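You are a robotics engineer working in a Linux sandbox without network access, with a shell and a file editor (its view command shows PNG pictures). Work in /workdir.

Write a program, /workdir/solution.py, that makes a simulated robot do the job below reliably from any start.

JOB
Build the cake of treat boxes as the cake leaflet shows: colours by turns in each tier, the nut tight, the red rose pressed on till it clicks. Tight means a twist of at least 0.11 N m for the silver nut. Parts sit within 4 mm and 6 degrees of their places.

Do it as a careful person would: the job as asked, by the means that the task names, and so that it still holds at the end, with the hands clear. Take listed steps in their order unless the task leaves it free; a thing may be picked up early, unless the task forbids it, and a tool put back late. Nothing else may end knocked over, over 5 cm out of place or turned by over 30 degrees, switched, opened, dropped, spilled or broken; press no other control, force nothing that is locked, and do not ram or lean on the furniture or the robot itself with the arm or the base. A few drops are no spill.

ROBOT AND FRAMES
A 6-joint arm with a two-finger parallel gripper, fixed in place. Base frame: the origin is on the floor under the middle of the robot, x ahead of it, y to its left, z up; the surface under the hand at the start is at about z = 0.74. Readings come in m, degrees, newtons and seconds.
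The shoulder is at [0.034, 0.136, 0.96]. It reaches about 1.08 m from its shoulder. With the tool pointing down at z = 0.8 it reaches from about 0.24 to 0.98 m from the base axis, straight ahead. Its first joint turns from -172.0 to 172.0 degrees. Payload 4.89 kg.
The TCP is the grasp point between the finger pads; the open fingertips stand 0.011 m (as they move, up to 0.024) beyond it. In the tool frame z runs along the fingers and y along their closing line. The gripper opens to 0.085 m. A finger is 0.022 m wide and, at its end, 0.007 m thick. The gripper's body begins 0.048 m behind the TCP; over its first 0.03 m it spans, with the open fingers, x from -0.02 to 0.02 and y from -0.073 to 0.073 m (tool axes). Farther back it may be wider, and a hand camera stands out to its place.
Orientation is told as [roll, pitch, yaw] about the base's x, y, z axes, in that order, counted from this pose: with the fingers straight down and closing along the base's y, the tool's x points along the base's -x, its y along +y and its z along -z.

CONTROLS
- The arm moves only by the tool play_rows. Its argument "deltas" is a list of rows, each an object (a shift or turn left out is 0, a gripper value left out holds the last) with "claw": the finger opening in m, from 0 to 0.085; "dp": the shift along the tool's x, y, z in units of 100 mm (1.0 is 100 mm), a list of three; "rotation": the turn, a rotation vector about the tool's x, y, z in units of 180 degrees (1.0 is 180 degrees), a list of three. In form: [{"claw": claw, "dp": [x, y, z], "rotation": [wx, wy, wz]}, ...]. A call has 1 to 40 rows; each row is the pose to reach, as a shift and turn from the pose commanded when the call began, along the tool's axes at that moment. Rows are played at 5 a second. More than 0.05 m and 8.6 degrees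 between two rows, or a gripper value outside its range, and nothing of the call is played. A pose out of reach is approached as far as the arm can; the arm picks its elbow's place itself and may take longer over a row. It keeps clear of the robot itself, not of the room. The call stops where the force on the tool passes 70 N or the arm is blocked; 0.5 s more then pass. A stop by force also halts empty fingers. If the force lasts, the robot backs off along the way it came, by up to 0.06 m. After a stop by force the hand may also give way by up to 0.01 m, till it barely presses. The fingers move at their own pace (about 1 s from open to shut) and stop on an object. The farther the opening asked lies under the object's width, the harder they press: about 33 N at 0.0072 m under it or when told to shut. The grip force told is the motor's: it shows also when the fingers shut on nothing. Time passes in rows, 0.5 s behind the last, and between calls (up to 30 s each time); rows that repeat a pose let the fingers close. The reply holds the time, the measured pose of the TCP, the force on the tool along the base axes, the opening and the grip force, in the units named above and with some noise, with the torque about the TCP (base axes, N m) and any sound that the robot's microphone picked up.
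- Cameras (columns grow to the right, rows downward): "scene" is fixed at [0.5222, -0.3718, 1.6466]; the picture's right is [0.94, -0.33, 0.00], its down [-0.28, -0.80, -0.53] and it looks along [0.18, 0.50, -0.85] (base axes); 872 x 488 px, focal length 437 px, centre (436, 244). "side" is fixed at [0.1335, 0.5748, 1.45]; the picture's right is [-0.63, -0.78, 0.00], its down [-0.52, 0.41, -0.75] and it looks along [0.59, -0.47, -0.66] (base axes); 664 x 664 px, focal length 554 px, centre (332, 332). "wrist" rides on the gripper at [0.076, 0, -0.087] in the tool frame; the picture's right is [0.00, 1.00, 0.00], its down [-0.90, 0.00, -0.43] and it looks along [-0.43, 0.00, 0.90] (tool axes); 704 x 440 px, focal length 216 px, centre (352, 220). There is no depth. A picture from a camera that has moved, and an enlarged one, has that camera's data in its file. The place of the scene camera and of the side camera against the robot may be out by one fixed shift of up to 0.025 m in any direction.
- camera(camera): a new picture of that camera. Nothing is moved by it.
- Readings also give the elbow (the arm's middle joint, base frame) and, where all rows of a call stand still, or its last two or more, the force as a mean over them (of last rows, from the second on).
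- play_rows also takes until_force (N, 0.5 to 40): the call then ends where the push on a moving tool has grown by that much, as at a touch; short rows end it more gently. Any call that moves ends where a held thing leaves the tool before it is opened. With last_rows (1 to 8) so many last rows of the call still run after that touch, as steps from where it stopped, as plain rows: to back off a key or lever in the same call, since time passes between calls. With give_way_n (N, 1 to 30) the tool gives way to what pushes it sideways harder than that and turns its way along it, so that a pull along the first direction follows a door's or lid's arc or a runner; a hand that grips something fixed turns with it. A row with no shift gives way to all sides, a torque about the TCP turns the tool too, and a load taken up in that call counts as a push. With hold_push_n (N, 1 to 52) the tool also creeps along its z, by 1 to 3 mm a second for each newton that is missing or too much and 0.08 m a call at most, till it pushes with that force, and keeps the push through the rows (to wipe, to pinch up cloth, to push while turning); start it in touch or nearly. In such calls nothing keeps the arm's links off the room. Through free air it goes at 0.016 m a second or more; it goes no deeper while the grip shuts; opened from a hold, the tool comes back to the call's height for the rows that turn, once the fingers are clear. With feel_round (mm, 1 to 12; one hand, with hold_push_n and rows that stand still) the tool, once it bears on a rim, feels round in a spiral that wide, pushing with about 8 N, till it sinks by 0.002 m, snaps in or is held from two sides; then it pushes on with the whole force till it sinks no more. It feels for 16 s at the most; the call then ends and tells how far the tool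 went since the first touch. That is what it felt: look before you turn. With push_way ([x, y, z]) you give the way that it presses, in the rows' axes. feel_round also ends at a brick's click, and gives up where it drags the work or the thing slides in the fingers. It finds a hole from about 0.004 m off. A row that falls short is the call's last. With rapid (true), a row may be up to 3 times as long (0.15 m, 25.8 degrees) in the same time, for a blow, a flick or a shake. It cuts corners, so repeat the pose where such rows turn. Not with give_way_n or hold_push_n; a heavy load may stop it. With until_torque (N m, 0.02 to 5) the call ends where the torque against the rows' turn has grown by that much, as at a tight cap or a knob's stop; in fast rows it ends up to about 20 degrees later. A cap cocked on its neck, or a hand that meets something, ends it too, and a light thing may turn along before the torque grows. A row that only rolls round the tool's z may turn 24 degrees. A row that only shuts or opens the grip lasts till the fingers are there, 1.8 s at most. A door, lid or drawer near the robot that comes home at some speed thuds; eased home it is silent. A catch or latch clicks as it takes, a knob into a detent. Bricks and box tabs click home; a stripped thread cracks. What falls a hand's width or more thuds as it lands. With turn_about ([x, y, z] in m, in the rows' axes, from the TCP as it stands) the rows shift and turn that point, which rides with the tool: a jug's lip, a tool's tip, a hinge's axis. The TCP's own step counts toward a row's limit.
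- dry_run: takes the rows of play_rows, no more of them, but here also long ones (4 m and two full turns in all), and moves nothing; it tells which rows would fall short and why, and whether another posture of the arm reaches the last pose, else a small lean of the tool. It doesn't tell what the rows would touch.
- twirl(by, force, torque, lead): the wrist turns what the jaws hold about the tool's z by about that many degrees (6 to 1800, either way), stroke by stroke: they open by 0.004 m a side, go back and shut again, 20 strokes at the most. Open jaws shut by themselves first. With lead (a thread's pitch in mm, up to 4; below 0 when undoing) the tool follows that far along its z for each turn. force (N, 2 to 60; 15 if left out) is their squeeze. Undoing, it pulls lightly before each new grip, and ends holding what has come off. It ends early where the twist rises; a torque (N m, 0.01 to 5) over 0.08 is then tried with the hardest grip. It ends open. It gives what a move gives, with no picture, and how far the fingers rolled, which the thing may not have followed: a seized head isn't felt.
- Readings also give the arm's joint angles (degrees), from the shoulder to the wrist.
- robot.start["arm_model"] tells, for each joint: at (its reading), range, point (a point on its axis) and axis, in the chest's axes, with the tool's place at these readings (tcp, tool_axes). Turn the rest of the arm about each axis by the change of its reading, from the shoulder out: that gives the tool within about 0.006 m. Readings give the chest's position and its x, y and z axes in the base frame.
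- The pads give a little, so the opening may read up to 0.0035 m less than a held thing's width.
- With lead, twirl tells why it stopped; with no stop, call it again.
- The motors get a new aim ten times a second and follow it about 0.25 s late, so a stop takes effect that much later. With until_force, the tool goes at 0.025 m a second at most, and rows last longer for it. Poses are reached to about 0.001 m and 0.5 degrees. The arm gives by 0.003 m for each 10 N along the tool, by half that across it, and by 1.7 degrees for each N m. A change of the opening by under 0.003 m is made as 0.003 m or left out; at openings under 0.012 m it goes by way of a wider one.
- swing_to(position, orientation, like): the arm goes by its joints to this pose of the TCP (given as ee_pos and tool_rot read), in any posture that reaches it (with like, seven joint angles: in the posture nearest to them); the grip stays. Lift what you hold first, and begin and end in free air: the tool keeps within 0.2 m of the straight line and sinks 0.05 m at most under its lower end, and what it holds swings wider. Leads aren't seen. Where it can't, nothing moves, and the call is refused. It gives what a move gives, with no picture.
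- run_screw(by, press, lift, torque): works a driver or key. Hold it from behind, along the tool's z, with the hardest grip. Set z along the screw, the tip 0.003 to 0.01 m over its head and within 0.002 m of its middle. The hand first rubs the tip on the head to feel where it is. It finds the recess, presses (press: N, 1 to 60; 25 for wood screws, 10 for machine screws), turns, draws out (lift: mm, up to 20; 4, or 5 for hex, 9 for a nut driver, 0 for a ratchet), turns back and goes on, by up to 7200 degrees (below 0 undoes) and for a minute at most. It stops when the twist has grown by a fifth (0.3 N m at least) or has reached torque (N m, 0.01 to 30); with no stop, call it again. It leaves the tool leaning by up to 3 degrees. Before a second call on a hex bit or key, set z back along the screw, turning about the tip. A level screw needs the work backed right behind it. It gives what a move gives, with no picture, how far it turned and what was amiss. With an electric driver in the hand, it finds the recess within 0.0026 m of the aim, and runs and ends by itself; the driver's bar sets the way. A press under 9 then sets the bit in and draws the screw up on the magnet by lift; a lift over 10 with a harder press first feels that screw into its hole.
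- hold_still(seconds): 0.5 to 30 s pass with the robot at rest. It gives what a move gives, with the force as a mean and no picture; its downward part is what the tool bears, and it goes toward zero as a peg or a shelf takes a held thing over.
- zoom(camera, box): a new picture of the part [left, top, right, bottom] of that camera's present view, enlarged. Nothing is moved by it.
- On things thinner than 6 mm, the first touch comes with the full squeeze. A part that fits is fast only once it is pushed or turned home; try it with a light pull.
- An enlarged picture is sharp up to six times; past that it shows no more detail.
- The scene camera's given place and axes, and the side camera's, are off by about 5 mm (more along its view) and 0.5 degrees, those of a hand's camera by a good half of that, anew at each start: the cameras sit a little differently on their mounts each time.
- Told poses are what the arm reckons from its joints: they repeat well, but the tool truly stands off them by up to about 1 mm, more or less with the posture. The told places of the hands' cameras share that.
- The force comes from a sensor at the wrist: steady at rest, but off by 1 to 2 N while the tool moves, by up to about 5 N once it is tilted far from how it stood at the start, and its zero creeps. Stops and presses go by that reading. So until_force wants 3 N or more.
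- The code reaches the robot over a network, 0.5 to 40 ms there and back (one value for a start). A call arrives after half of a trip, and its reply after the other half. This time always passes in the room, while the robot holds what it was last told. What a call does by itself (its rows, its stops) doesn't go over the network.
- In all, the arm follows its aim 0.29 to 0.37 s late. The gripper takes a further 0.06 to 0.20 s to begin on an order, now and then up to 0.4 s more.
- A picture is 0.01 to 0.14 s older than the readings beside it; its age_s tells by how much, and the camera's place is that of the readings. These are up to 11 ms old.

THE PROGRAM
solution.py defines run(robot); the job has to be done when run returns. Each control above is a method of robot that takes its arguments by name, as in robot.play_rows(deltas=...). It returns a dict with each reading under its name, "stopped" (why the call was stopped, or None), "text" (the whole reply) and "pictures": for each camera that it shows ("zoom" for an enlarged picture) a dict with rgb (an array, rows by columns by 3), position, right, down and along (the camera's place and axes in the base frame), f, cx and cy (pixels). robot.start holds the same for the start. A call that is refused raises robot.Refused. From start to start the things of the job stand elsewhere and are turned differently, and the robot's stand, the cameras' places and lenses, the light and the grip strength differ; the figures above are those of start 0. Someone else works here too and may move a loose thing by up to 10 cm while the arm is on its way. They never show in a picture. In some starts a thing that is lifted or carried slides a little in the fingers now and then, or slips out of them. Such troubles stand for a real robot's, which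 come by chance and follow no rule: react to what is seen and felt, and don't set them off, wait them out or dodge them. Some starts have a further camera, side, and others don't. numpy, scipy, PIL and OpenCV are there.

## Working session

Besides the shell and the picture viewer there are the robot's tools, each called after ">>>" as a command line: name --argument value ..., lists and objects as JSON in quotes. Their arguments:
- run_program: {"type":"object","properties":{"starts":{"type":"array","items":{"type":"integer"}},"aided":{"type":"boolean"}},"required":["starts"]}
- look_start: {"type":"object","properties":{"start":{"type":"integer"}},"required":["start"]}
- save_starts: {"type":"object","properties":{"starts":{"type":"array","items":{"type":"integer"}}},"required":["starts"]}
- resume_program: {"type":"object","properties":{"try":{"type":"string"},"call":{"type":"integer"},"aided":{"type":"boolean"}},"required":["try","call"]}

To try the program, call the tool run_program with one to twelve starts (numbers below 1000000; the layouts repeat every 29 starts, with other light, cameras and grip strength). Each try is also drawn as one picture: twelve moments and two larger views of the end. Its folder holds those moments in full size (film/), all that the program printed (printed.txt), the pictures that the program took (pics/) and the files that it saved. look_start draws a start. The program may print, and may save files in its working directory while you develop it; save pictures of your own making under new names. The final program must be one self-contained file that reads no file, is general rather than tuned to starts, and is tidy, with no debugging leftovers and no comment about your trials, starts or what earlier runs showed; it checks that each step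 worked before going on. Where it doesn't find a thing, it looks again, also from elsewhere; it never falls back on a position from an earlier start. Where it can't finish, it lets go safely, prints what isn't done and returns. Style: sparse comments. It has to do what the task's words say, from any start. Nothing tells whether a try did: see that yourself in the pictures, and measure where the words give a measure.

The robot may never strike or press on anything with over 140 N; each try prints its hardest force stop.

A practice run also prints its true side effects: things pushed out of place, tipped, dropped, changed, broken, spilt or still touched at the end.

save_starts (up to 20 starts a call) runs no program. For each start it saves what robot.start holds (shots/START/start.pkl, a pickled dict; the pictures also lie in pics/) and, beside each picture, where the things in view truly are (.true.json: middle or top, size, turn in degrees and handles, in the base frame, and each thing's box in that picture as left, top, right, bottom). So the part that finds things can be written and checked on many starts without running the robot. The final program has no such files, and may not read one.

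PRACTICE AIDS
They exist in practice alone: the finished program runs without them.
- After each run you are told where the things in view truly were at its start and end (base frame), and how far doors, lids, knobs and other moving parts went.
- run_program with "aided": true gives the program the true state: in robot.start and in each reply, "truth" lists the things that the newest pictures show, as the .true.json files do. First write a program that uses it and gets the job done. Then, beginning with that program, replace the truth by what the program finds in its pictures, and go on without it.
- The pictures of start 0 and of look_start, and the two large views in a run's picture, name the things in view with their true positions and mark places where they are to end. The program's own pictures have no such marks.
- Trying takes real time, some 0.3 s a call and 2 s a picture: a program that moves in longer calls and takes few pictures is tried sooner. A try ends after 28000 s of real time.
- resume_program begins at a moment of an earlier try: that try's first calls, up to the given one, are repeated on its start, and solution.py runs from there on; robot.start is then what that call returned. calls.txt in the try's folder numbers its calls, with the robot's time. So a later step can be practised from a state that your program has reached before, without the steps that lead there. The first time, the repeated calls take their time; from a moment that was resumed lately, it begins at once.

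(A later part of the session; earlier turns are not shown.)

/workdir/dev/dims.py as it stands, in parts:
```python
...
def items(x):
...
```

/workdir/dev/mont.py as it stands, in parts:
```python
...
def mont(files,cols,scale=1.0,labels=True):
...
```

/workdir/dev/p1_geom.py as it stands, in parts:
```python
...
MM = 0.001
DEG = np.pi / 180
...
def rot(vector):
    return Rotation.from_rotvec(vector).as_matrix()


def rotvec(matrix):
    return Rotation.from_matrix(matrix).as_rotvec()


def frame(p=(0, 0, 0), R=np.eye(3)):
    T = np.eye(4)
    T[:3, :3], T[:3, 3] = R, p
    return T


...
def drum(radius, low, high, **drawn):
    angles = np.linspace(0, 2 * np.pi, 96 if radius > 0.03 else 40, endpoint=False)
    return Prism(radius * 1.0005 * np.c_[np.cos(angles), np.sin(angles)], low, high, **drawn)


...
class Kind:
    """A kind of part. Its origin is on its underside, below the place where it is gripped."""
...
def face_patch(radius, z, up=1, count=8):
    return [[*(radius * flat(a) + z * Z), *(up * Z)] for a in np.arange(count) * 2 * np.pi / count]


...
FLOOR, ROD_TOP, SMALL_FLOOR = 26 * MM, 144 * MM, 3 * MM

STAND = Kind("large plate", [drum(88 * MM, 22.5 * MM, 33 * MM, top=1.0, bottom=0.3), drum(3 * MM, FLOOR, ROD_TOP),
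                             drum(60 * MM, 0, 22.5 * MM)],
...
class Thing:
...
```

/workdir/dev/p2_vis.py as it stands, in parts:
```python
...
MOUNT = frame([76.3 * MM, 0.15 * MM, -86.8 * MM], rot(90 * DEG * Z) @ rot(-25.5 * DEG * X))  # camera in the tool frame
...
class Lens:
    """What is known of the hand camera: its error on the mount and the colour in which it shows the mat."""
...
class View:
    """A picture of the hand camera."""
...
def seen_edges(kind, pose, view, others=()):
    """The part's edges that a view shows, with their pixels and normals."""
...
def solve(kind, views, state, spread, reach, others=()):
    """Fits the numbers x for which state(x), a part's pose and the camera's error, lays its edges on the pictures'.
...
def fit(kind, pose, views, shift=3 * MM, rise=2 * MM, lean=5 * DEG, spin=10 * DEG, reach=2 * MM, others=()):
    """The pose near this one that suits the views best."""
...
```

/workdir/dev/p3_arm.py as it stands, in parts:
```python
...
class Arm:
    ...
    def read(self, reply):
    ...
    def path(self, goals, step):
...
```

```bash
cd /workdir && cat dev/p2_vis.py
```

```text
# ---------------------------------------------------------------- seeing

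MOUNT = frame([76.3 * MM, 0.15 * MM, -86.8 * MM], rot(90 * DEG * Z) @ rot(-25.5 * DEG * X))  # camera in the tool frame
CELL = 1 * MM  # a pixel of a plan
BINS = 8  # edge directions in a plan


def fingertip(opening):
    """How far the fingertips stand beyond the TCP."""
    return np.interp(opening, [0, 0.018, 0.03, 0.05, 0.07, 0.085], [0.024, 0.0243, 0.0235, 0.0212, 0.0163, 0.0111])


def finger_boxes(opening):
    tip, y = fingertip(opening), opening / 2
    boxes = [((-0.011, 0.011), (y, y + 0.007), (tip - 0.038, tip)),
             ((-0.011, 0.011), (y + 0.005, y + 0.014), (tip - 0.04, tip - 0.013)),
             ((-0.018, 0.018), (y, y + 0.03), (-0.08, tip - 0.04))]
    return [np.array(list(itertools.product(*box))) * [1, side, 1] for box in boxes for side in (-1, 1)]


def chroma(logs):
    return logs[..., [0, 2]] - logs[..., 1:2]


def likeness(colour, tints):
    """How well these chroma values, counted from the mat's, suit a colour: 0 to 1."""
    low, high = np.array(COLOURS[colour], np.float32).reshape(2, 2).T
    off = np.maximum(np.maximum(low - tints, tints - high), 0)
    return np.exp(-0.5 * (off ** 2).sum(-1) / 0.035 ** 2)


def sample(image, uv):
    uv = uv.astype(np.float32)
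    return cv2.remap(image, uv[..., 0], uv[..., 1], cv2.INTER_LINEAR)


class Lens:
    """What is known of the hand camera: its error on the mount and the colour in which it shows the mat."""

    def __init__(self):
        self.error = np.eye(4)
        self.mat = np.zeros(2, np.float32)


class View:
    """A picture of the hand camera."""

    def __init__(self, picture, opening, lens):
        self.lens, self.f = lens, picture["f"]
        self.centre = np.array([picture["cx"], picture["cy"]]) - 0.5
        axes = np.array([picture["right"], picture["down"], picture["along"]]).T
        self.tool = frame(picture["position"], rot(rotvec(axes))) @ inv(MOUNT)
        self.logs = np.log(cv2.GaussianBlur(np.asarray(picture["rgb"], np.float32), (0, 0), 0.8) + 8)
        self.clear = np.zeros(self.logs.shape[:2], np.float32)
        self.clear[4:-4, 4:-4] = 1
        palm = np.array(list(itertools.product((-0.03, 0.03), (-0.075, 0.075), (-0.08, -0.04))))
        for box in finger_boxes(opening) + [palm]:
            hull = cv2.convexHull(self.project(apply(self.tool, box)).clip(-9999, 9999).astype(np.int32))
            cv2.fillConvexPoly(self.clear, hull, 0)
            cv2.polylines(self.clear, [hull], True, 0, 1 + int(self.f / 60))

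    @property
    def camera(self):
        return self.tool @ self.lens.error @ MOUNT

    @property
    def eye(self):
        return self.camera[:3, 3]

    def pixels(self, points):
        return points[..., :2] / np.maximum(points[..., 2:], 1e-3) * self.f + self.centre

    def project(self, points):
        return self.pixels(apply(inv(self.camera), points))

    def on_level(self, uv, z):
        rays = np.c_[(uv - self.centre) / self.f, np.ones(len(uv))] @ self.camera[:3, :3].T
        return self.eye + rays * (z - self.eye[2]) / np.minimum(rays[:, 2:], -0.05)

    def shows(self, points, others=()):
        shown = sample(self.clear, self.project(points)[None])[0] > 0.99
        for other in others:
            back = inv(other.pose)
            shown &= ~other.kind.hides(apply(back, points), apply(back, self.eye))
        return shown

    def crossings(self, uv, normals, reach):
        """The picture's edges along these normals: offsets in pixels and strengths from 0 to 1."""
        steps = np.arange(-reach - 2, reach + 3)
        line = uv[:, None] + normals[:, None] * steps[:, None]
        tangents = (normals[:, ::-1] * [1, -1])[:, None]
        profile = sum(sample(self.logs, line + k * tangents) for k in (-1.5, 0, 1.5)) / 3
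        # Halfway between the logarithm and plain brightness, so that blur shifts an edge little.
        slope = norm(profile[:, 2:] - profile[:, :-2], axis=2) * np.exp(0.7 * (profile[:, 1:-1].mean(2) - 4.8))
        before, peak, after = slope[:, :-2], slope[:, 1:-1], slope[:, 2:]
        is_peak = (peak >= before) & (peak > after) & (sample(self.clear, line[:, 2:-2]) > 0.99)
        offsets = steps[2:-2] + is_peak * 0.5 * (before - after) / np.minimum(before - 2 * peak + after, -1e-9)
        return offsets, is_peak * peak ** 2 / (peak ** 2 + 0.07 ** 2)


def seen_edges(kind, pose, view, others=()):
    """The part's edges that a view shows, with their pixels and normals."""
    points, tangents, weights = kind.edges(apply(inv(pose), view.eye))
    if len(points):
        shown = view.shows(apply(pose, points), others)
        points, tangents, weights = points[shown], tangents[shown], weights[shown]
    uv = view.project(apply(pose, points))
    run = view.project(apply(pose, points + 1e-4 * tangents)) - uv
    return points, weights, uv, run[:, ::-1] * [1, -1] / (norm(run, axis=1, keepdims=True) + 1e-12)


def solve(kind, views, state, spread, reach, others=()):
    """Fits the numbers x for which state(x), a part's pose and the camera's error, lays its edges on the pictures'.

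    spread is the doubt in each number beforehand, reach how far off an edge may lie.
    """
    x = np.zeros(len(spread))
    for blur in (reach, max(reach / 3, 0.5 * MM), 0.4 * MM):
        pose, error = state(x)
        nudged = [state(x + 1e-5 * e) for e in np.eye(len(x))]
        rows = []
        for view in views:
            view.lens.error = error
            points, weights, uv, normals = seen_edges(kind, pose, view, others)
            if len(points) < 8:
                continue
            pixel = norm(apply(pose, kind.middle) - view.eye) / view.f
            moved = np.array([view.pixels(apply(inv(view.tool @ e @ MOUNT) @ T, points)) for T, e in nudged])
            slopes = ((moved - uv) * normals).sum(2).T * pixel / 1e-5
            offsets, strengths = view.crossings(uv, normals, int(np.ceil(2.2 * blur / pixel)) + 2)
            trust = weights / max(weights.sum(), 40) / (0.06 * MM + 0.1 * pixel) ** 2
            rows.append((slopes, offsets * pixel, strengths, trust, pixel))
        change = np.zeros(len(x))
        for width in blur * 0.8 ** np.arange(6):
            lhs, rhs = np.diag(spread ** -2.0), -x / spread ** 2
            for slopes, offsets, strengths, trust, pixel in rows:
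                near = strengths * np.exp(-0.5 * ((offsets - (slopes @ change)[:, None]) / max(width, 0.8 * pixel)) ** 2)
                total = near.sum(1) + 1e-9
                weighted = slopes.T * trust * total / (total + 0.2)
                lhs, rhs = lhs + weighted @ slopes, rhs + weighted @ ((near * offsets).sum(1) / total)
            change = np.linalg.solve(lhs, rhs)
        x = x + change
    pose, error = state(x)
    for view in views:
        view.lens.error = error
    return pose


def fit(kind, pose, views, shift=3 * MM, rise=2 * MM, lean=5 * DEG, spin=10 * DEG, reach=2 * MM, others=()):
    """The pose near this one that suits the views best."""
    middle = apply(pose, kind.middle)
    error = views[0].lens.error

    def state(x):
        return frame(middle + x[:3], rot(x[3:])) @ shifted(pose, -middle), error

    return solve(kind, views, state, np.array([shift, shift, rise, lean, lean, spin]), reach, others)


def agreement(kind, pose, views, others=()):
    """How far the views bear out the part's edges and its colours at this pose, each from 0 to 1."""
    edges, weight, colours = 0.0, 0.0, {}
    for view in views:
        points, weights, uv, normals = seen_edges(kind, pose, view, others)
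        if len(points) < 8:
            continue
        pixel = norm(apply(pose, kind.middle) - view.eye) / view.f
        slack = max(0.9, (0.8 if kind is ROSE else 0.45) * MM / pixel)
        offsets, strengths = view.crossings(uv, normals, int(2 * slack) + 2)
        edges += weights @ (np.sqrt(strengths) * np.exp(-0.5 * (offsets / slack) ** 4)).max(1)
        weight += weights.sum()
        for colour, spots in kind.colours(apply(inv(pose), view.eye)).items():
            spots = apply(pose, spots)
            tints = chroma(sample(view.logs, view.project(spots)[None])[0]) - view.lens.mat
            colours.setdefault(colour, []).extend(likeness(colour, tints)[view.shows(spots, others)])
    means = [np.mean(values) for values in colours.values() if len(values)]
    return edges / max(weight, 15), np.prod(np.add(means, 0.02)) ** (1 / len(means)) if means else 0.0


class Plan:
    """A view redrawn as seen from straight above, for trying many poses at once."""

    def __init__(self, view, low, high, level):
        self.view, self.low, self.level = view, np.asarray(low), level
        x, y = np.meshgrid(*[np.arange(a, b, CELL) for a, b in zip(low, high)], indexing="ij")
        uv = view.project(np.dstack([x, y, np.full_like(x, level)]))
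        shrink = CELL * view.f / norm(np.r_[np.add(low, high) / 2, level] - view.eye)
        logs = sample(cv2.GaussianBlur(view.logs, (0, 0), max(0.3, 0.45 * shrink)), uv)
        self.clear = cv2.erode((sample(view.clear, uv) > 0.99).astype(np.float32), np.ones((3, 3)), borderValue=0)
        self.tints = chroma(logs) - view.lens.mat
        self.maps = {}
        dx, dy = np.gradient(logs, axis=(0, 1))
        slopes = [norm(dx * np.cos(a) + dy * np.sin(a), axis=2) for a in np.arange(BINS) * np.pi / BINS]
        edges = []
        for k in range(BINS):
            clean = np.maximum(slopes[k] - 1.2 * slopes[k - BINS // 2], 0).astype(np.float32)
            edges.append(cv2.GaussianBlur(clean ** 2 / (clean ** 2 + 0.04 ** 2) * self.clear, (0, 0), 0.9))
        self.edges = np.array(edges)

    def colour(self, name):
        if name not in self.maps:
            self.maps[name] = likeness(name, self.tints) * self.clear
        return self.maps[name]

    def index(self, places, points):
        """The flat pixel indices of these points when they are shifted to each of the places."""
        eye = self.view.eye
        scale = ((eye[2] - self.level) / (eye[2] - points[:, 2]) / CELL).astype(np.float32)
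        rest = ((eye[:2] - self.low) / CELL + points[:, :2] * scale[:, None] + 0.5).astype(np.float32)
        places = (places - eye[:2]).astype(np.float32)
        i, j = [(places[:, k, None] * scale + rest[:, k]).astype(np.int32).clip(0, self.clear.shape[k] - 1) for k in (0, 1)]
        return i * self.clear.shape[1] + j

    def propose(self, kind, places, rests, most):
        """The likeliest poses of a part with its middle over one of the places, lying as one of rests does."""
        colour = next(iter(kind.patches))
        near = cv2.blur(self.colour(colour), (13, 13)).ravel()
        middle = np.mean([apply(rest, kind.middle)[2] for rest in rests])
        places = places[near[self.index(places, np.array([[0, 0, (middle + apply(rests[0], kind.corners)[:, 2].max()) / 2]]))[:, 0]] > 0.15]
        if not len(places):
            return []
        rests = [shifted(rest, -apply(rest, kind.middle) * [1, 1, 0]) for rest in rests]
        scores = np.zeros((len(rests), len(places)), np.float32)
        for score, rest in zip(scores, rests):
            eye = apply(inv(rest), 100 * Z)
            suits = [self.colour(name).ravel()[self.index(places, apply(rest, spots))].mean(1) + 0.02
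                     for name, spots in kind.colours(eye).items()]
            suits = np.prod(suits, 0) ** (1 / max(len(suits), 1)) * np.ones(len(places))
            hopeful = suits > 0.35
            points, tangents, weights = kind.edges(eye)
            run = tangents @ rest[:3, :3].T
            bins = np.round((np.arctan2(run[:, 1], run[:, 0]) + np.pi / 2) / np.pi * BINS).astype(int) % BINS
            found = self.edges.ravel()[self.index(places[hopeful], apply(rest, points)) + bins * self.clear.size]
            score[hopeful] = suits[hopeful] * (found @ weights) / weights.sum()
        proposals = []
        while len(proposals) < most and scores.max() > 0.12:
            k, n = np.unravel_index(scores.argmax(), scores.shape)
            proposals.append(Thing(kind, shifted(rests[k], [*places[n], 0]), scores[k, n]))
            scores[:, norm(places - places[n], axis=1) < 0.012 + 0.3 * kind.radius] = 0
        return proposals


def grid(low, high, step=2 * MM):
    return np.dstack(np.meshgrid(*[np.arange(a, b, step) for a, b in zip(low, high)])).reshape(-1, 2)


def upright(kind, level):
    turns = np.arange(0, 360, 7.5) * DEG if kind.orbit else [0]
    return [frame(level * Z, rot(a * Z)) for a in turns]
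```

```bash
cd /workdir && cat dev/p3_arm.py dev/t_survey.py dev/hook.py dev/mont.py
```

```text
# ---------------------------------------------------------------- moving

DOWN = np.diag([-1.0, 1.0, -1.0])


def hand(heading=0.0, lean=0.0):
    """The tool's axes with the camera looking toward heading and the fingers leaning that way."""
    return rot(heading * Z) @ rot(-lean * Y) @ DOWN


class Trouble(Exception):
    """A step did not go as planned."""


class Slipped(Trouble):
    """The held part has left the fingers."""


class Arm:
    def __init__(self, robot):
        self.robot, self.lens = robot, Lens()
        self.biases = [np.zeros(6)]  # the hand camera's account of the tool's pose less the readings'
        self.holding = False
        self.read(robot.start)
        model = robot.start["arm_model"]
        joints = np.array(model["point"]) + robot.start["chest position"]
        across = np.array(model["axis"][1])
        links = np.diff(joints[[1, 3, 4]], axis=0)
        self.base = np.r_[joints[0, :2], joints[1, 2]]
        self.span = norm(links - np.outer(links @ across, across), axis=1).sum()
        self.offset = (joints[5] - self.base) @ across
        self.wrist = norm(joints[6] - joints[5] - ((joints[6] - joints[5]) @ self.pose[:3, 2]) * self.pose[:3, 2])
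        self.length = (self.pose[:3, 3] - joints[5]) @ self.pose[:3, 2]

    def read(self, reply):
        self.reply = reply
        self.told = frame(reply["ee_pos"], Rotation.from_euler("xyz", reply["tool_rot"], degrees=True).as_matrix() @ DOWN)
        bias = np.median(self.biases[-15:], 0)
        self.pose = frame(self.told[:3, 3] + bias[:3], rot(bias[3:]) @ self.told[:3, :3])
        self.opening = reply["width"]
        self.force = np.array(reply["contact_force"])
        return reply

    def bearing(self, T):
        """The first joint's angle at this pose of the tool."""
        to = T[:3, 3] - self.length * T[:3, 2] - self.base
        return np.arctan2(to[1], to[0]) - np.arcsin(np.clip(self.offset / max(norm(to[:2]), 1e-6), -1, 1))

    def reaches(self, T, spare=0.012):
        across = flat(self.bearing(T) + np.pi / 2)
        axis = np.cross(across, T[:3, 2])
        if norm(axis) < 0.35:
            return False
        axis /= norm(axis)
        to = T[:3, 3] - self.length * T[:3, 2] + self.wrist * axis - self.base
        roll = np.arccos(np.clip(axis @ T[:3, 0], -1, 1))
        return 0.22 < norm(to - (to @ across) * across) < self.span - spare and roll < 166 * DEG

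    def angles(self, T):
        """The tool's lean as a rotation vector, and its heading within the wrist's range."""
        level = frame(R=T[:3, :3] @ DOWN)
        bearing = self.bearing(T)
        return swing(level[:3, 2]), bearing + wrap(yaw(level) - bearing)

    def path(self, goals, step):
        poses = [self.pose]
        for goal in goals:
            start = poses[-1]
            (lean0, heading0), (lean1, heading1) = self.angles(start), self.angles(goal)
            turn = np.hypot(norm(lean1 - lean0), heading1 - heading0) + 0.2 * min(norm(lean1 - lean0), abs(heading1 - heading0))
            count = int(np.ceil(max(norm(goal[:3, 3] - start[:3, 3]) / step, turn / (7.5 * DEG), 1)))
            for t in np.arange(1, count + 1) / count:
                R = rot(lean0 + t * (lean1 - lean0)) @ hand(heading0 + t * (heading1 - heading0))
                poses.append(frame(start[:3, 3] + t * (goal[:3, 3] - start[:3, 3]), R))
        return poses[1:]

    def play(self, poses, claw=None, **options):
        rows = []
        for pose in poses:
            relative = inv(self.pose) @ pose
            rows.append({"dp": (relative[:3, 3] * 10).tolist(), "rotation": (rotvec(relative[:3, :3]) / np.pi).tolist()})
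        if claw is not None:
            rows[0]["claw"] = float(claw)
        return self.read(self.robot.play_rows(deltas=rows, **options))["stopped"]

    def go(self, *goals, claw=None, step=0.04):
        """Moves through free air by way of the goals."""
        poses = self.path(goals, step)
        poses.append(poses[-1])
        while poses:
            count = 1
            while count < min(len(poses), 40) and norm(rotvec(self.pose[:3, :3].T @ poses[count][:3, :3])) < 170 * DEG:
                count += 1
            stopped = self.play(poses[:count], claw)
            if stopped:
                raise Trouble(f"the arm was stopped: {stopped}")
            poses, claw = poses[count:], None

    def look(self, point=None, size=None):
        """A picture of the hand camera; with a point, enlarged to show so much height around it."""
        if point is None:
            picture = self.robot.camera(camera="wrist")["pictures"]["wrist"]
        else:
            whole = self.robot.start["pictures"]["wrist"]
            extent = np.array(whole["rgb"].shape[1::-1], float)
            at = apply(inv(self.pose @ MOUNT), np.asarray(point))
            half = extent / 2 * np.clip(size / max(at[2], 0.02) * whole["f"] / extent[1], 1 / 6, 1)
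            centre = np.clip(at[:2] / max(at[2], 0.02) * whole["f"] + extent / 2, half, extent - half)
            box = [int(v) for v in np.r_[centre - half, centre + half]]
            picture = self.robot.zoom(camera="wrist", box=box)["pictures"]["zoom"]
        view = View(picture, self.opening, self.lens)
        self.biases.append(np.r_[view.tool[:3, 3] - self.told[:3, 3], rotvec(view.tool[:3, :3] @ self.told[:3, :3].T)])
        self.pose = view.tool
        return view

    def vantage(self, point, distance, heading=0.0, lean=0.0, ahead=0.0):
        """A pose whose camera sees the point from this distance, that angle ahead of the tool's axis."""
        for extra in np.arange(0, 50, 5) * DEG:
            R = rot(-extra * flat(self.bearing(frame(point, DOWN)) + np.pi / 2)) @ hand(heading, lean)
            T = frame(point - R @ (MOUNT[:3, 3] + distance * np.array([-np.sin(ahead), 0, np.cos(ahead)])), R)
            if self.reaches(T):
                break
        return T


def find_mat(view):
    tints = cv2.GaussianBlur(chroma(view.logs), (0, 0), 1)
    usable = (view.clear > 0) & (view.logs[..., 1] > 4)
    def largest(mask):
        count, labels, stats, _ = cv2.connectedComponentsWithStats(cv2.morphologyEx(mask.astype(np.uint8), cv2.MORPH_OPEN, np.ones((3, 3))))
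        return labels == 1 + stats[1:, cv2.CC_STAT_AREA].argmax()
    view.lens.mat = np.median(tints[largest(usable & (tints[..., 0] < -0.05))], 0)
    mask = largest(usable & (likeness("mat", tints - view.lens.mat) > 0.5))
    P = view.on_level(np.argwhere(mask)[:, ::-1], 0.75)[:, :2]
    return np.percentile(P, 0.1, 0), np.percentile(P, 99.9, 0)

def run(robot):
    arm = Arm(robot)
    print(arm.span, arm.offset, arm.wrist, arm.length, arm.base)
    arm.go(frame([0.70, 0.05, 1.12], hand()))
    view = arm.look()
    low, high = find_mat(view); print(low, high, arm.lens.mat)
    plan = Plan(view, low - 0.03, high + 0.03, 0.783)
    st = plan.propose(STAND, grid(low, high), upright(STAND, 0.75), 1)[0]
    c = fit(STAND, st.pose, [view], lean=0.001)[:3, 3]; print(c, st.score)
    mid = (low + high) / 2
    for k in (1, 0, -1):
        P = np.array([mid[0], mid[1] + k * 0.26, 0.76])
        T = arm.vantage(P, 0.42, ahead=6 * DEG); arm.go(T); arm.look(P, 0.50); print(T[:3,3], tilt(frame(R=T[:3,:3]@DOWN))/DEG, arm.reply['joint angles'])
    for h in (-80, 80):
        T = arm.vantage(c + 0.04 * Z, 0.28, h * DEG, 15 * DEG, 15 * DEG); arm.go(T); arm.look(c + 0.04 * Z, 0.22); print(T[:3,3], arm.reply['joint angles'])
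    T = arm.vantage(c + 0.04 * Z, 0.30, 0, 0, 0); arm.go(T); arm.look(c + 0.04 * Z, 0.22)
    P = c + [0.22, -0.11, 0.05]
    arm.go(arm.vantage(P, 0.3, 0, 25 * DEG, 25 * DEG)); arm.look(P, 0.2)


import pickle as _pickle, time as _time, traceback as _tb
class _Spy:
    def __init__(s, robot):
        s._r = robot; s.start = robot.start; s.Refused = robot.Refused; s._log = [("start", {}, s._pack(robot.start))]
    def _pack(s, r):
        r = dict(r)
        if "pictures" in r:
            r["pictures"] = {k: {a: (cv2.imencode(".png", b)[1] if a == "rgb" else b) for a, b in v.items()} for k, v in r["pictures"].items() if k in ("wrist", "zoom")}
        return r
    def __getattr__(s, name):
        fn = getattr(s._r, name)
        def call(**kw):
            r = fn(**kw); s._log.append((name, kw, s._pack(r))); return r
        return call
_run = run
def run(robot):
    import sys; sys.stdout = open("out.txt", "w", buffering=1)
    spy = _Spy(robot)
    try:
        _run(spy)
    except BaseException:
        print(_tb.format_exc())
    finally:
        _pickle.dump(spy._log, open("log.pkl", "wb"))
import sys,cv2,numpy as np
def mont(files,cols,scale=1.0,labels=True):
    ims=[cv2.imread(f) if isinstance(f,str) else f for f in files]
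    ims=[cv2.resize(i,None,fx=scale,fy=scale,interpolation=cv2.INTER_AREA if scale<1 else cv2.INTER_CUBIC) for i in ims]
    h=max(i.shape[0] for i in ims); w=max(i.shape[1] for i in ims)
    rows=(len(ims)+cols-1)//cols
    out=np.zeros((rows*h,cols*w,3),np.uint8)
    for k,i in enumerate(ims):
        out[k//cols*h:k//cols*h+i.shape[0],k%cols*w:k%cols*w+i.shape[1]]=i
        if labels and isinstance(files[k],str): cv2.putText(out,files[k][-28:],(k%cols*w+3,k//cols*h+12),0,0.4,(0,255,255),1)
    return out
if __name__=="__main__":
    cv2.imwrite(sys.argv[1],mont(sys.argv[4:],int(sys.argv[2]),float(sys.argv[3])))
```

```bash
cd /workdir && cat > dev/util.py <<'EOF'
import pickle, json, glob, sys, os, cv2, numpy as np
sys.path.insert(0, '/workdir/dev')
from mont import mont
def load(run):
    log = pickle.load(open(f'/workdir/runs/{run}/log.pkl','rb'))
    for name, kw, r in log:
        for k, v in r.get('pictures', {}).items():
            v['rgb'] = cv2.imdecode(v['rgb'], cv2.IMREAD_UNCHANGED)
    return log
def pics(log):
    out = []; width = log[0][2]['width']
    for name, kw, r in log[1:]:
        if 'width' in r: width = r['width']
        for k, v in r.get('pictures', {}).items():
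            out.append((v, width))
    return out
def bgr(p): return np.ascontiguousarray(p['rgb'][..., ::-1])
EOF
python3 - <<'EOF'
import sys; sys.path.insert(0,'/workdir/dev')
from util import *
log = load('005_start13')
P = pics(log)
cv2.imwrite('/workdir/pics/m.png', mont([bgr(p) for p,w in P], 2, 1.0))
EOF
ls runs/005_start13; cat runs/005_start13/out.txt; ls shots/13/pics; python3 -c "
import json;d=json.load(open('/workdir/shots/13/pics/'+sorted(__import__('os').listdir('/workdir/shots/13/pics'))[2]));print(str(d)[:1500])"
```

```text
calls.txt
film
film.png
log.pkl
out.txt
pics
printed.txt
solution.py
0.8170717917363467 0.13401681999999998 0.09989799797793746 0.24209999999999998 [0.06   0.     0.9601]
[ 0.5484849  -0.36679456] [0.93302872 0.4255413 ] [-0.20096289 -0.04230399]
[0.79570887 0.02980691 0.7521605 ] 0.88228256
[0.77315486 0.28922337 1.0908992 ] 0.0 [12.0, 39.4, 0.0, 44.0, 83.3, 90.1, 11.9]
[0.77315486 0.02922337 1.0908992 ] 0.0 [-8.5, 29.4, 0.0, 59.9, 89.3, 90.0, -8.6]
[ 0.77315486 -0.23077663  1.0908992 ] 0.0 [-28.3, 35.1, 0.0, 51.0, 86.3, 90.0, -28.0]
[0.78794939 0.07294928 0.97055314] [0.1, 34.7, 0.0, 71.7, 109.0, 105.0, 79.5]
[ 0.78824483 -0.01338756  0.97055314] [-16.7, 33.1, 0.0, 72.9, 104.5, 75.2, -96.7]
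000_scene.json
000_scene.png
000_scene.true.json
000_side.json
000_side.png
000_side.true.json
000_wrist.json
000_wrist.png
000_wrist.true.json
{'time_s': 0.0, 'things': [{'name': 'cake column', 'centre': [0.563, 0.319, 0.749], 'size': [0.018, 0.018, 0.043], 'yaw': 88.0, 'tilt': 91, 'foot_top_z': [0.738, 0.76], 'box': [468, 422, 494, 439]}, {'name': 'small cake plate', 'centre': [0.897, -0.244, 0.775], 'size': [0.112, 0.112, 0.05], 'yaw': 111.0, 'tilt': 0, 'foot_top_z': [0.75, 0.8], 'handles': [[0.897, -0.244, 0.788]], 'box': [361, 159, 409, 195]}, {'name': 'large blue wedge box', 'centre': [0.878, 0.193, 0.777], 'size': [0.073, 0.062, 0.055], 'yaw': -173.0, 'tilt': 0, 'foot_top_z': [0.75, 0.805], 'handles': [[0.856, 0.191, 0.798]], 'box': [312, 313, 353, 351]}, {'name': 'large pink wedge box', 'centre': [0.774, 0.191, 0.777], 'size': [0.073, 0.062, 0.055], 'yaw': 171.0, 'tilt': 0, 'foot_top_z': [0.75, 0.805], 'handles': [[0.752, 0.194, 0.798]], 'box': [366, 327, 406, 363]}, {'name': 'large blue wedge box', 'centre': [0.609, 0.19, 0.777], 'size': [0.073, 0.062, 0.055], 'yaw': -48.0, 'tilt': 0, 'foot_top_z': [0.75, 0.805], 'handles': [[0.624, 0.174, 0.798]], 'box': [447, 332, 482, 378]}, {'name': 'large pink wedge box', 'centre': [0.904, 0.285, 0.777], 'size': [0.073, 0.062, 0.055], 'yaw': -1.0, 'tilt': 0, 'foot_top_z': [0.75, 0.805], 'handles': [[0.926, 0.284, 0.798]], 'box': [280, 347, 324, 386]}, {'name': 'large blue wedge box', 'centre': [0.774, 0.286, 0.777], 'size': [0.073, 0.062, 0.055], 'yaw': -170.0, 'tilt': 0, 'foot_top_z': [0.75, 0.805], 'handles': [[0.752, 0.282, 0.798]], 'box': [349, 365, 391, 405]}, {'na
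```

View /workdir/pics/m.png

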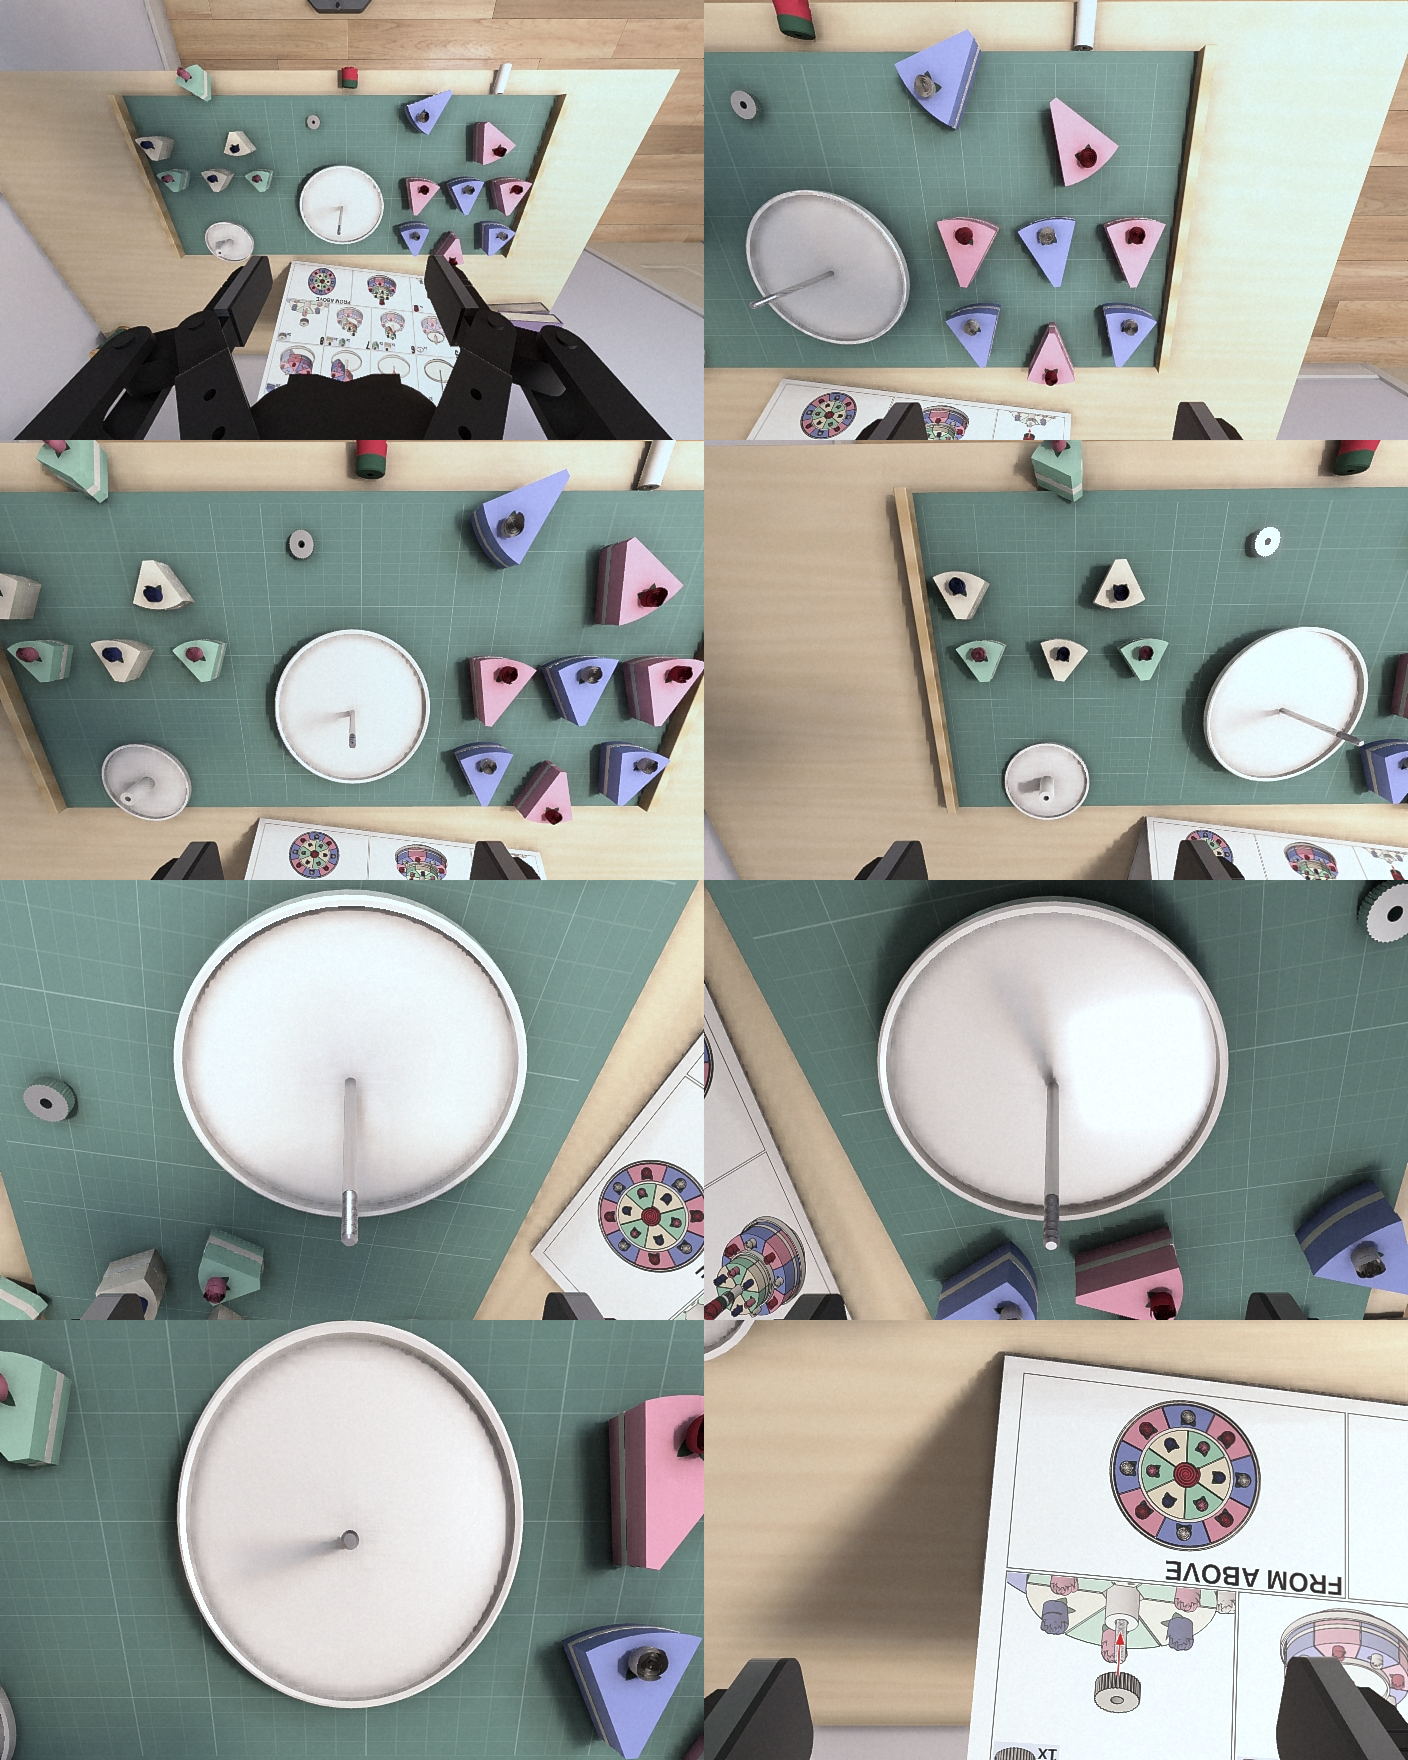

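```bash
cd /workdir && python3 - <<'EOF'
import sys; sys.path.insert(0,'/workdir/dev')
from util import *
ims=[];ov=[]
for s in (2,6,7,11,13,14,15,17):
    P = pics(load(f'005_start{s}'))
    ims.append(bgr(P[-1][0])); ov.append(bgr(P[0][0])[20:300])
cv2.imwrite('/workdir/pics/m.png', mont(ims, 4, 0.5))
cv2.imwrite('/workdir/pics/m2.png', mont(ov, 2, 1.0))
EOF
```

```text
(no output)
```

View /workdir/pics/m.png

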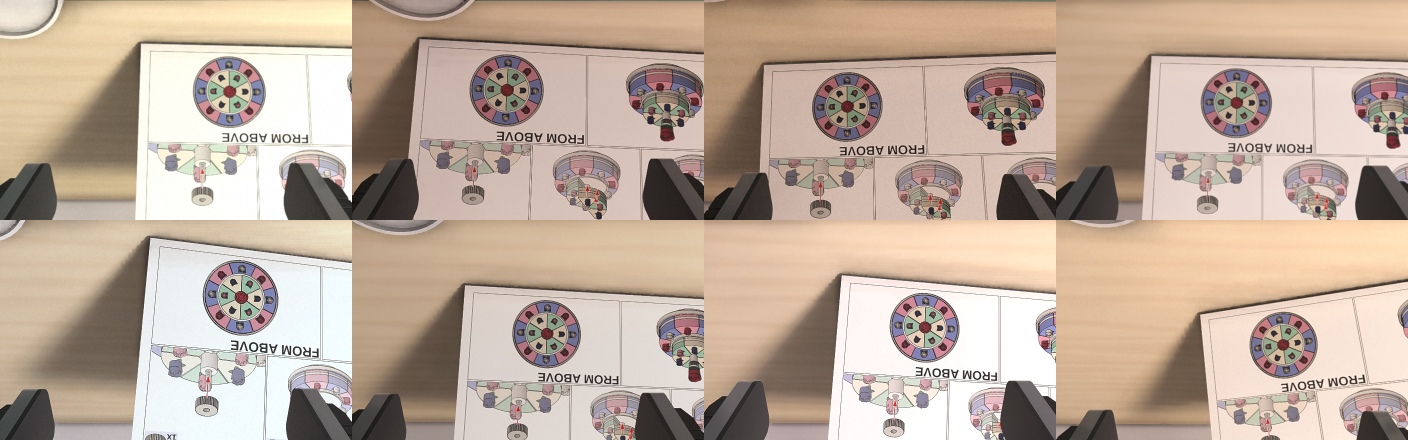

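View /workdir/pics/m2.png

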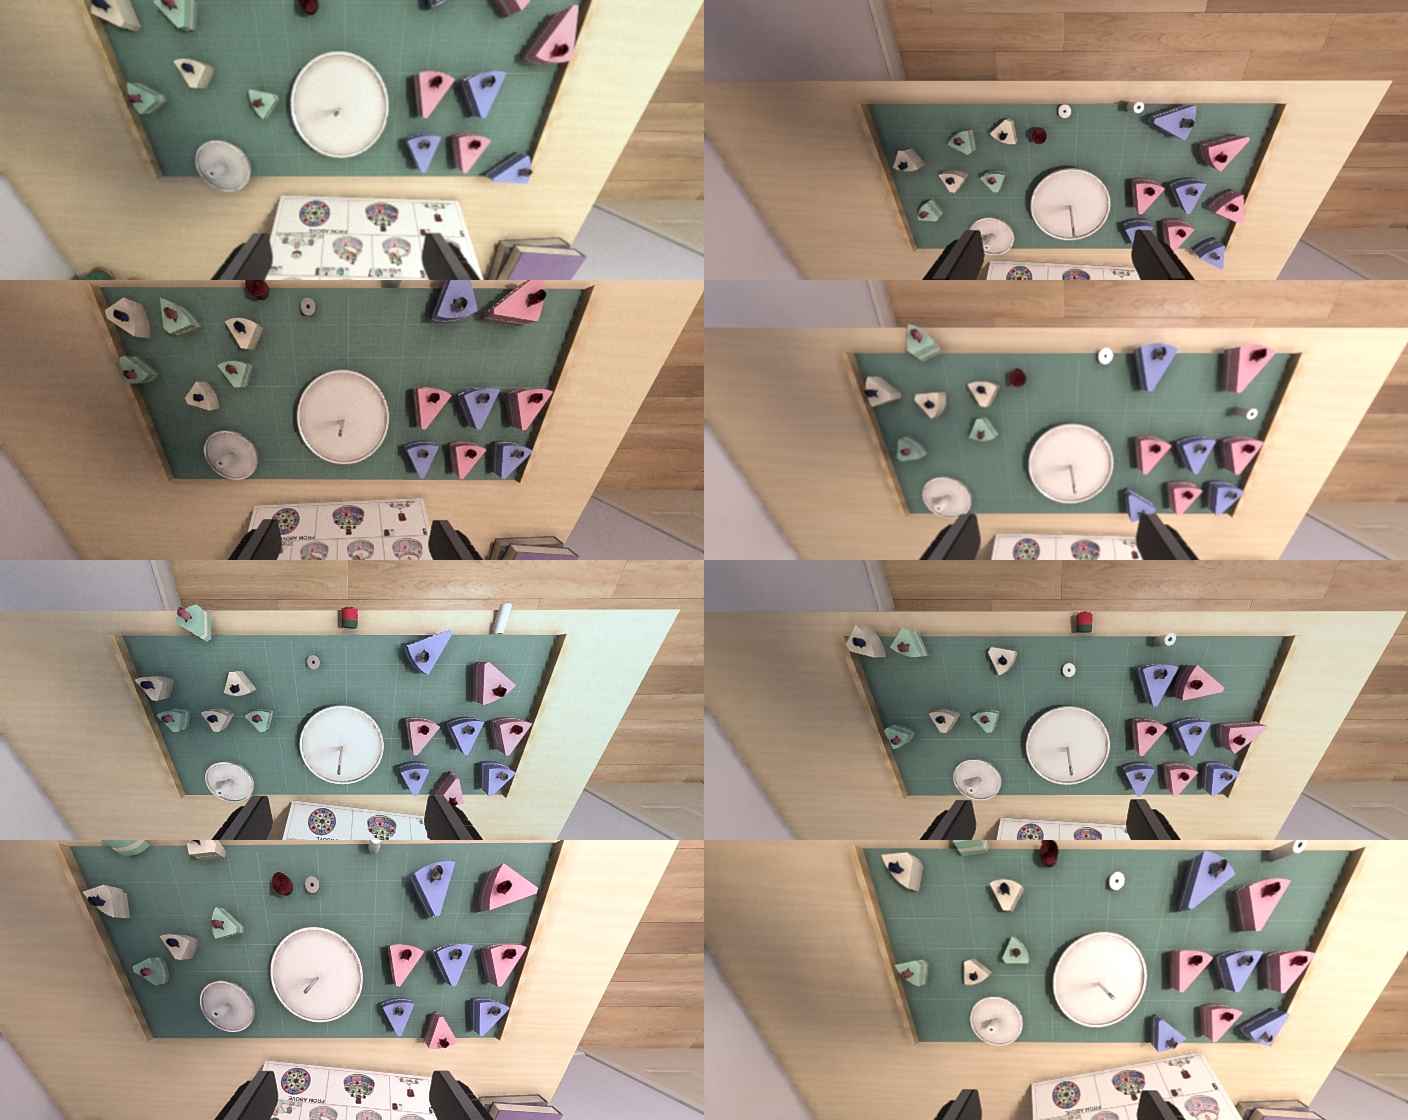

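```bash
cd /workdir && cat > dev/lib.py <<'EOF'
import sys; sys.path.insert(0,'/workdir/dev')
from util import *
for _f in ('p1_geom','p2_vis','p3_arm'):
    exec(compile(open(f'/workdir/dev/{_f}.py').read(), _f, 'exec'))
np.set_printoptions(precision=2, suppress=True, linewidth=200)
def draw(view, rgb, things, scale=1, others=True, col=(0,255,0)):
    im = cv2.resize(np.ascontiguousarray(rgb[..., ::-1]), None, fx=scale, fy=scale, interpolation=cv2.INTER_CUBIC)
    for t in things:
        pts, w, uv, n = seen_edges(t.kind, t.pose, view, [o for o in things if o is not t] if others else ())
        for (u, v) in (uv + 0.5) * scale - 0.5:
            cv2.circle(im, (int(u*16), int(v*16)), 10, col, -1, cv2.LINE_AA, 4)
    return im
EOF
cat > /tmp/cal.py <<'EOF'
exec(open('/workdir/dev/lib.py').read())
import time
STAND = Kind("large plate", [drum(88 * MM, 22.5 * MM, 33 * MM, top=1.0, bottom=0.3), drum(3 * MM, FLOOR, ROD_TOP-1.1*MM, sides=2.0),
                             drum(60 * MM, 0, 22.5 * MM)],
             {"white": face_patch(70 * MM, 33 * MM, count=16) + face_patch(40 * MM, 33 * MM)})
ims=[]
for s in (2,6,7,11,13,14,15,17):
    log = load(f'005_start{s}'); P = pics(log)
    lens = Lens(); V = [View(p, w, lens) for p, w in P]
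    c = np.array(eval(open(f'/workdir/runs/005_start{s}/out.txt').read().split('\n')[2].split(']')[0].replace('[','[').strip().replace('  ',' ').replace('  ',' ').replace('  ',' ').replace('[ ','[').replace(' ',',')+']'))
    c[2]=0.75
    for zs in (10*MM, 0.01*MM):
        def state(x):
            return frame(c + x[:3]), MOUNT @ frame(x[3:6], rot(x[6:])) @ inv(MOUNT)
        t=time.time()
        pose = solve(STAND, V[1:7], state, np.array([5*MM,5*MM,zs]+[3*MM]*3+[0.3*DEG]*3), 4*MM)
        e = inv(MOUNT) @ lens.error @ MOUNT
        res=[]
        for v in V[1:7]:
            q = fit(STAND, pose, [v], rise=0.001*MM, lean=1e-6, reach=1*MM); res.append((q-pose)[:2,3]/MM)
        print(s, pose[:3,3]/MM, MOUNT[:3,:3]@e[:3,3]/MM, rotvec(e[:3,:3])/DEG, 'res', np.abs(res).max(0), '%.2f'%(time.time()-t))
    if s in (13,15):
        ims += [draw(V[k], P[k][0]['rgb'], [Thing(STAND,pose)]) for k in (4,6)]
cv2.imwrite('/workdir/pics/m.png', mont(ims,2,1.0))
EOF
python3 /tmp/cal.py
```

```text
2 [646.02  30.67 749.38] [-0.02  2.54 -0.36] [-0.37  0.03  0.17] res [0.26 0.45] 0.06
2 [646.04  30.73 750.  ] [-0.41  2.56 -1.04] [-0.32  0.03  0.17] res [0.27 0.43] 0.06
6 [847.4   79.64 747.94] [-1.59 -0.51 -0.62] [-0.01 -0.16  0.05] res [0.17 0.32] 0.06
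6 [847.44  79.63 750.  ] [-2.46 -0.54 -2.79] [ 0.09 -0.15  0.03] res [0.19 0.42] 0.06
7 [697.81  29.28 749.42] [ 2.62 -1.75 -0.26] [ 0.1  -0.09 -0.25] res [0.09 0.18] 0.06
7 [697.83  29.27 750.  ] [ 2.37 -1.76 -0.89] [ 0.13 -0.09 -0.25] res [0.06 0.18] 0.06
11 [797.35  80.7  753.28] [-2.18 -1.82 -2.2 ] [-0.17  0.15  0.16] res [0.42 1.15] 0.06
11 [797.35  80.07 750.  ] [-2.46 -1.43  1.41] [-0.13  0.02  0.09] res [0.8  2.55] 0.06
13 [796.03  31.2  748.88] [-1.38  2.68  2.38] [ 0.12 -0.12  0.11] res [0.15 0.33] 0.06
13 [796.06  31.2  750.  ] [-1.85  2.68  1.19] [ 0.19 -0.12  0.11] res [0.18 0.34] 0.05
14 [796.15  80.19 749.06] [1.82 2.74 1.95] [-0.06  0.15  0.29] res [0.19 0.09] 0.06
14 [796.18  80.19 750.  ] [1.4  2.75 0.92] [-0.    0.15  0.29] res [0.22 0.17] 0.05
15 [697.34 -20.83 748.31] [-2.38  0.27  1.51] [ 0.11 -0.45  0.15] res [0.11 0.21] 0.06
15 [697.39 -20.83 750.  ] [-3.09  0.27 -0.3 ] [ 0.2  -0.45  0.15] res [0.14 0.34] 0.06
17 [696.3  131.51 745.3 ] [ 2.59 -2.52 -3.31] [ 0.57  0.15 -0.36] res [0.58 1.05] 0.06
17 [696.33 130.95 750.  ] [-0.31 -2.14 -8.74] [ 1.01  0.06 -0.37] res [0.57 0.96] 0.06
```

```bash
cd /workdir && sed -i 's/if s in (13,15):/if s in (11,17):/; s/for k in (4,6)\]/for k in (4,5,6)]/; s/mont(ims,2,1.0)/mont([i[:,120:590] for i in ims],3,1.0)/; s/for zs in (10\*MM, 0.01\*MM)/for zs in (10*MM,)/' /tmp/cal.py && python3 /tmp/cal.py >/dev/null
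```

```text
(no output)
```

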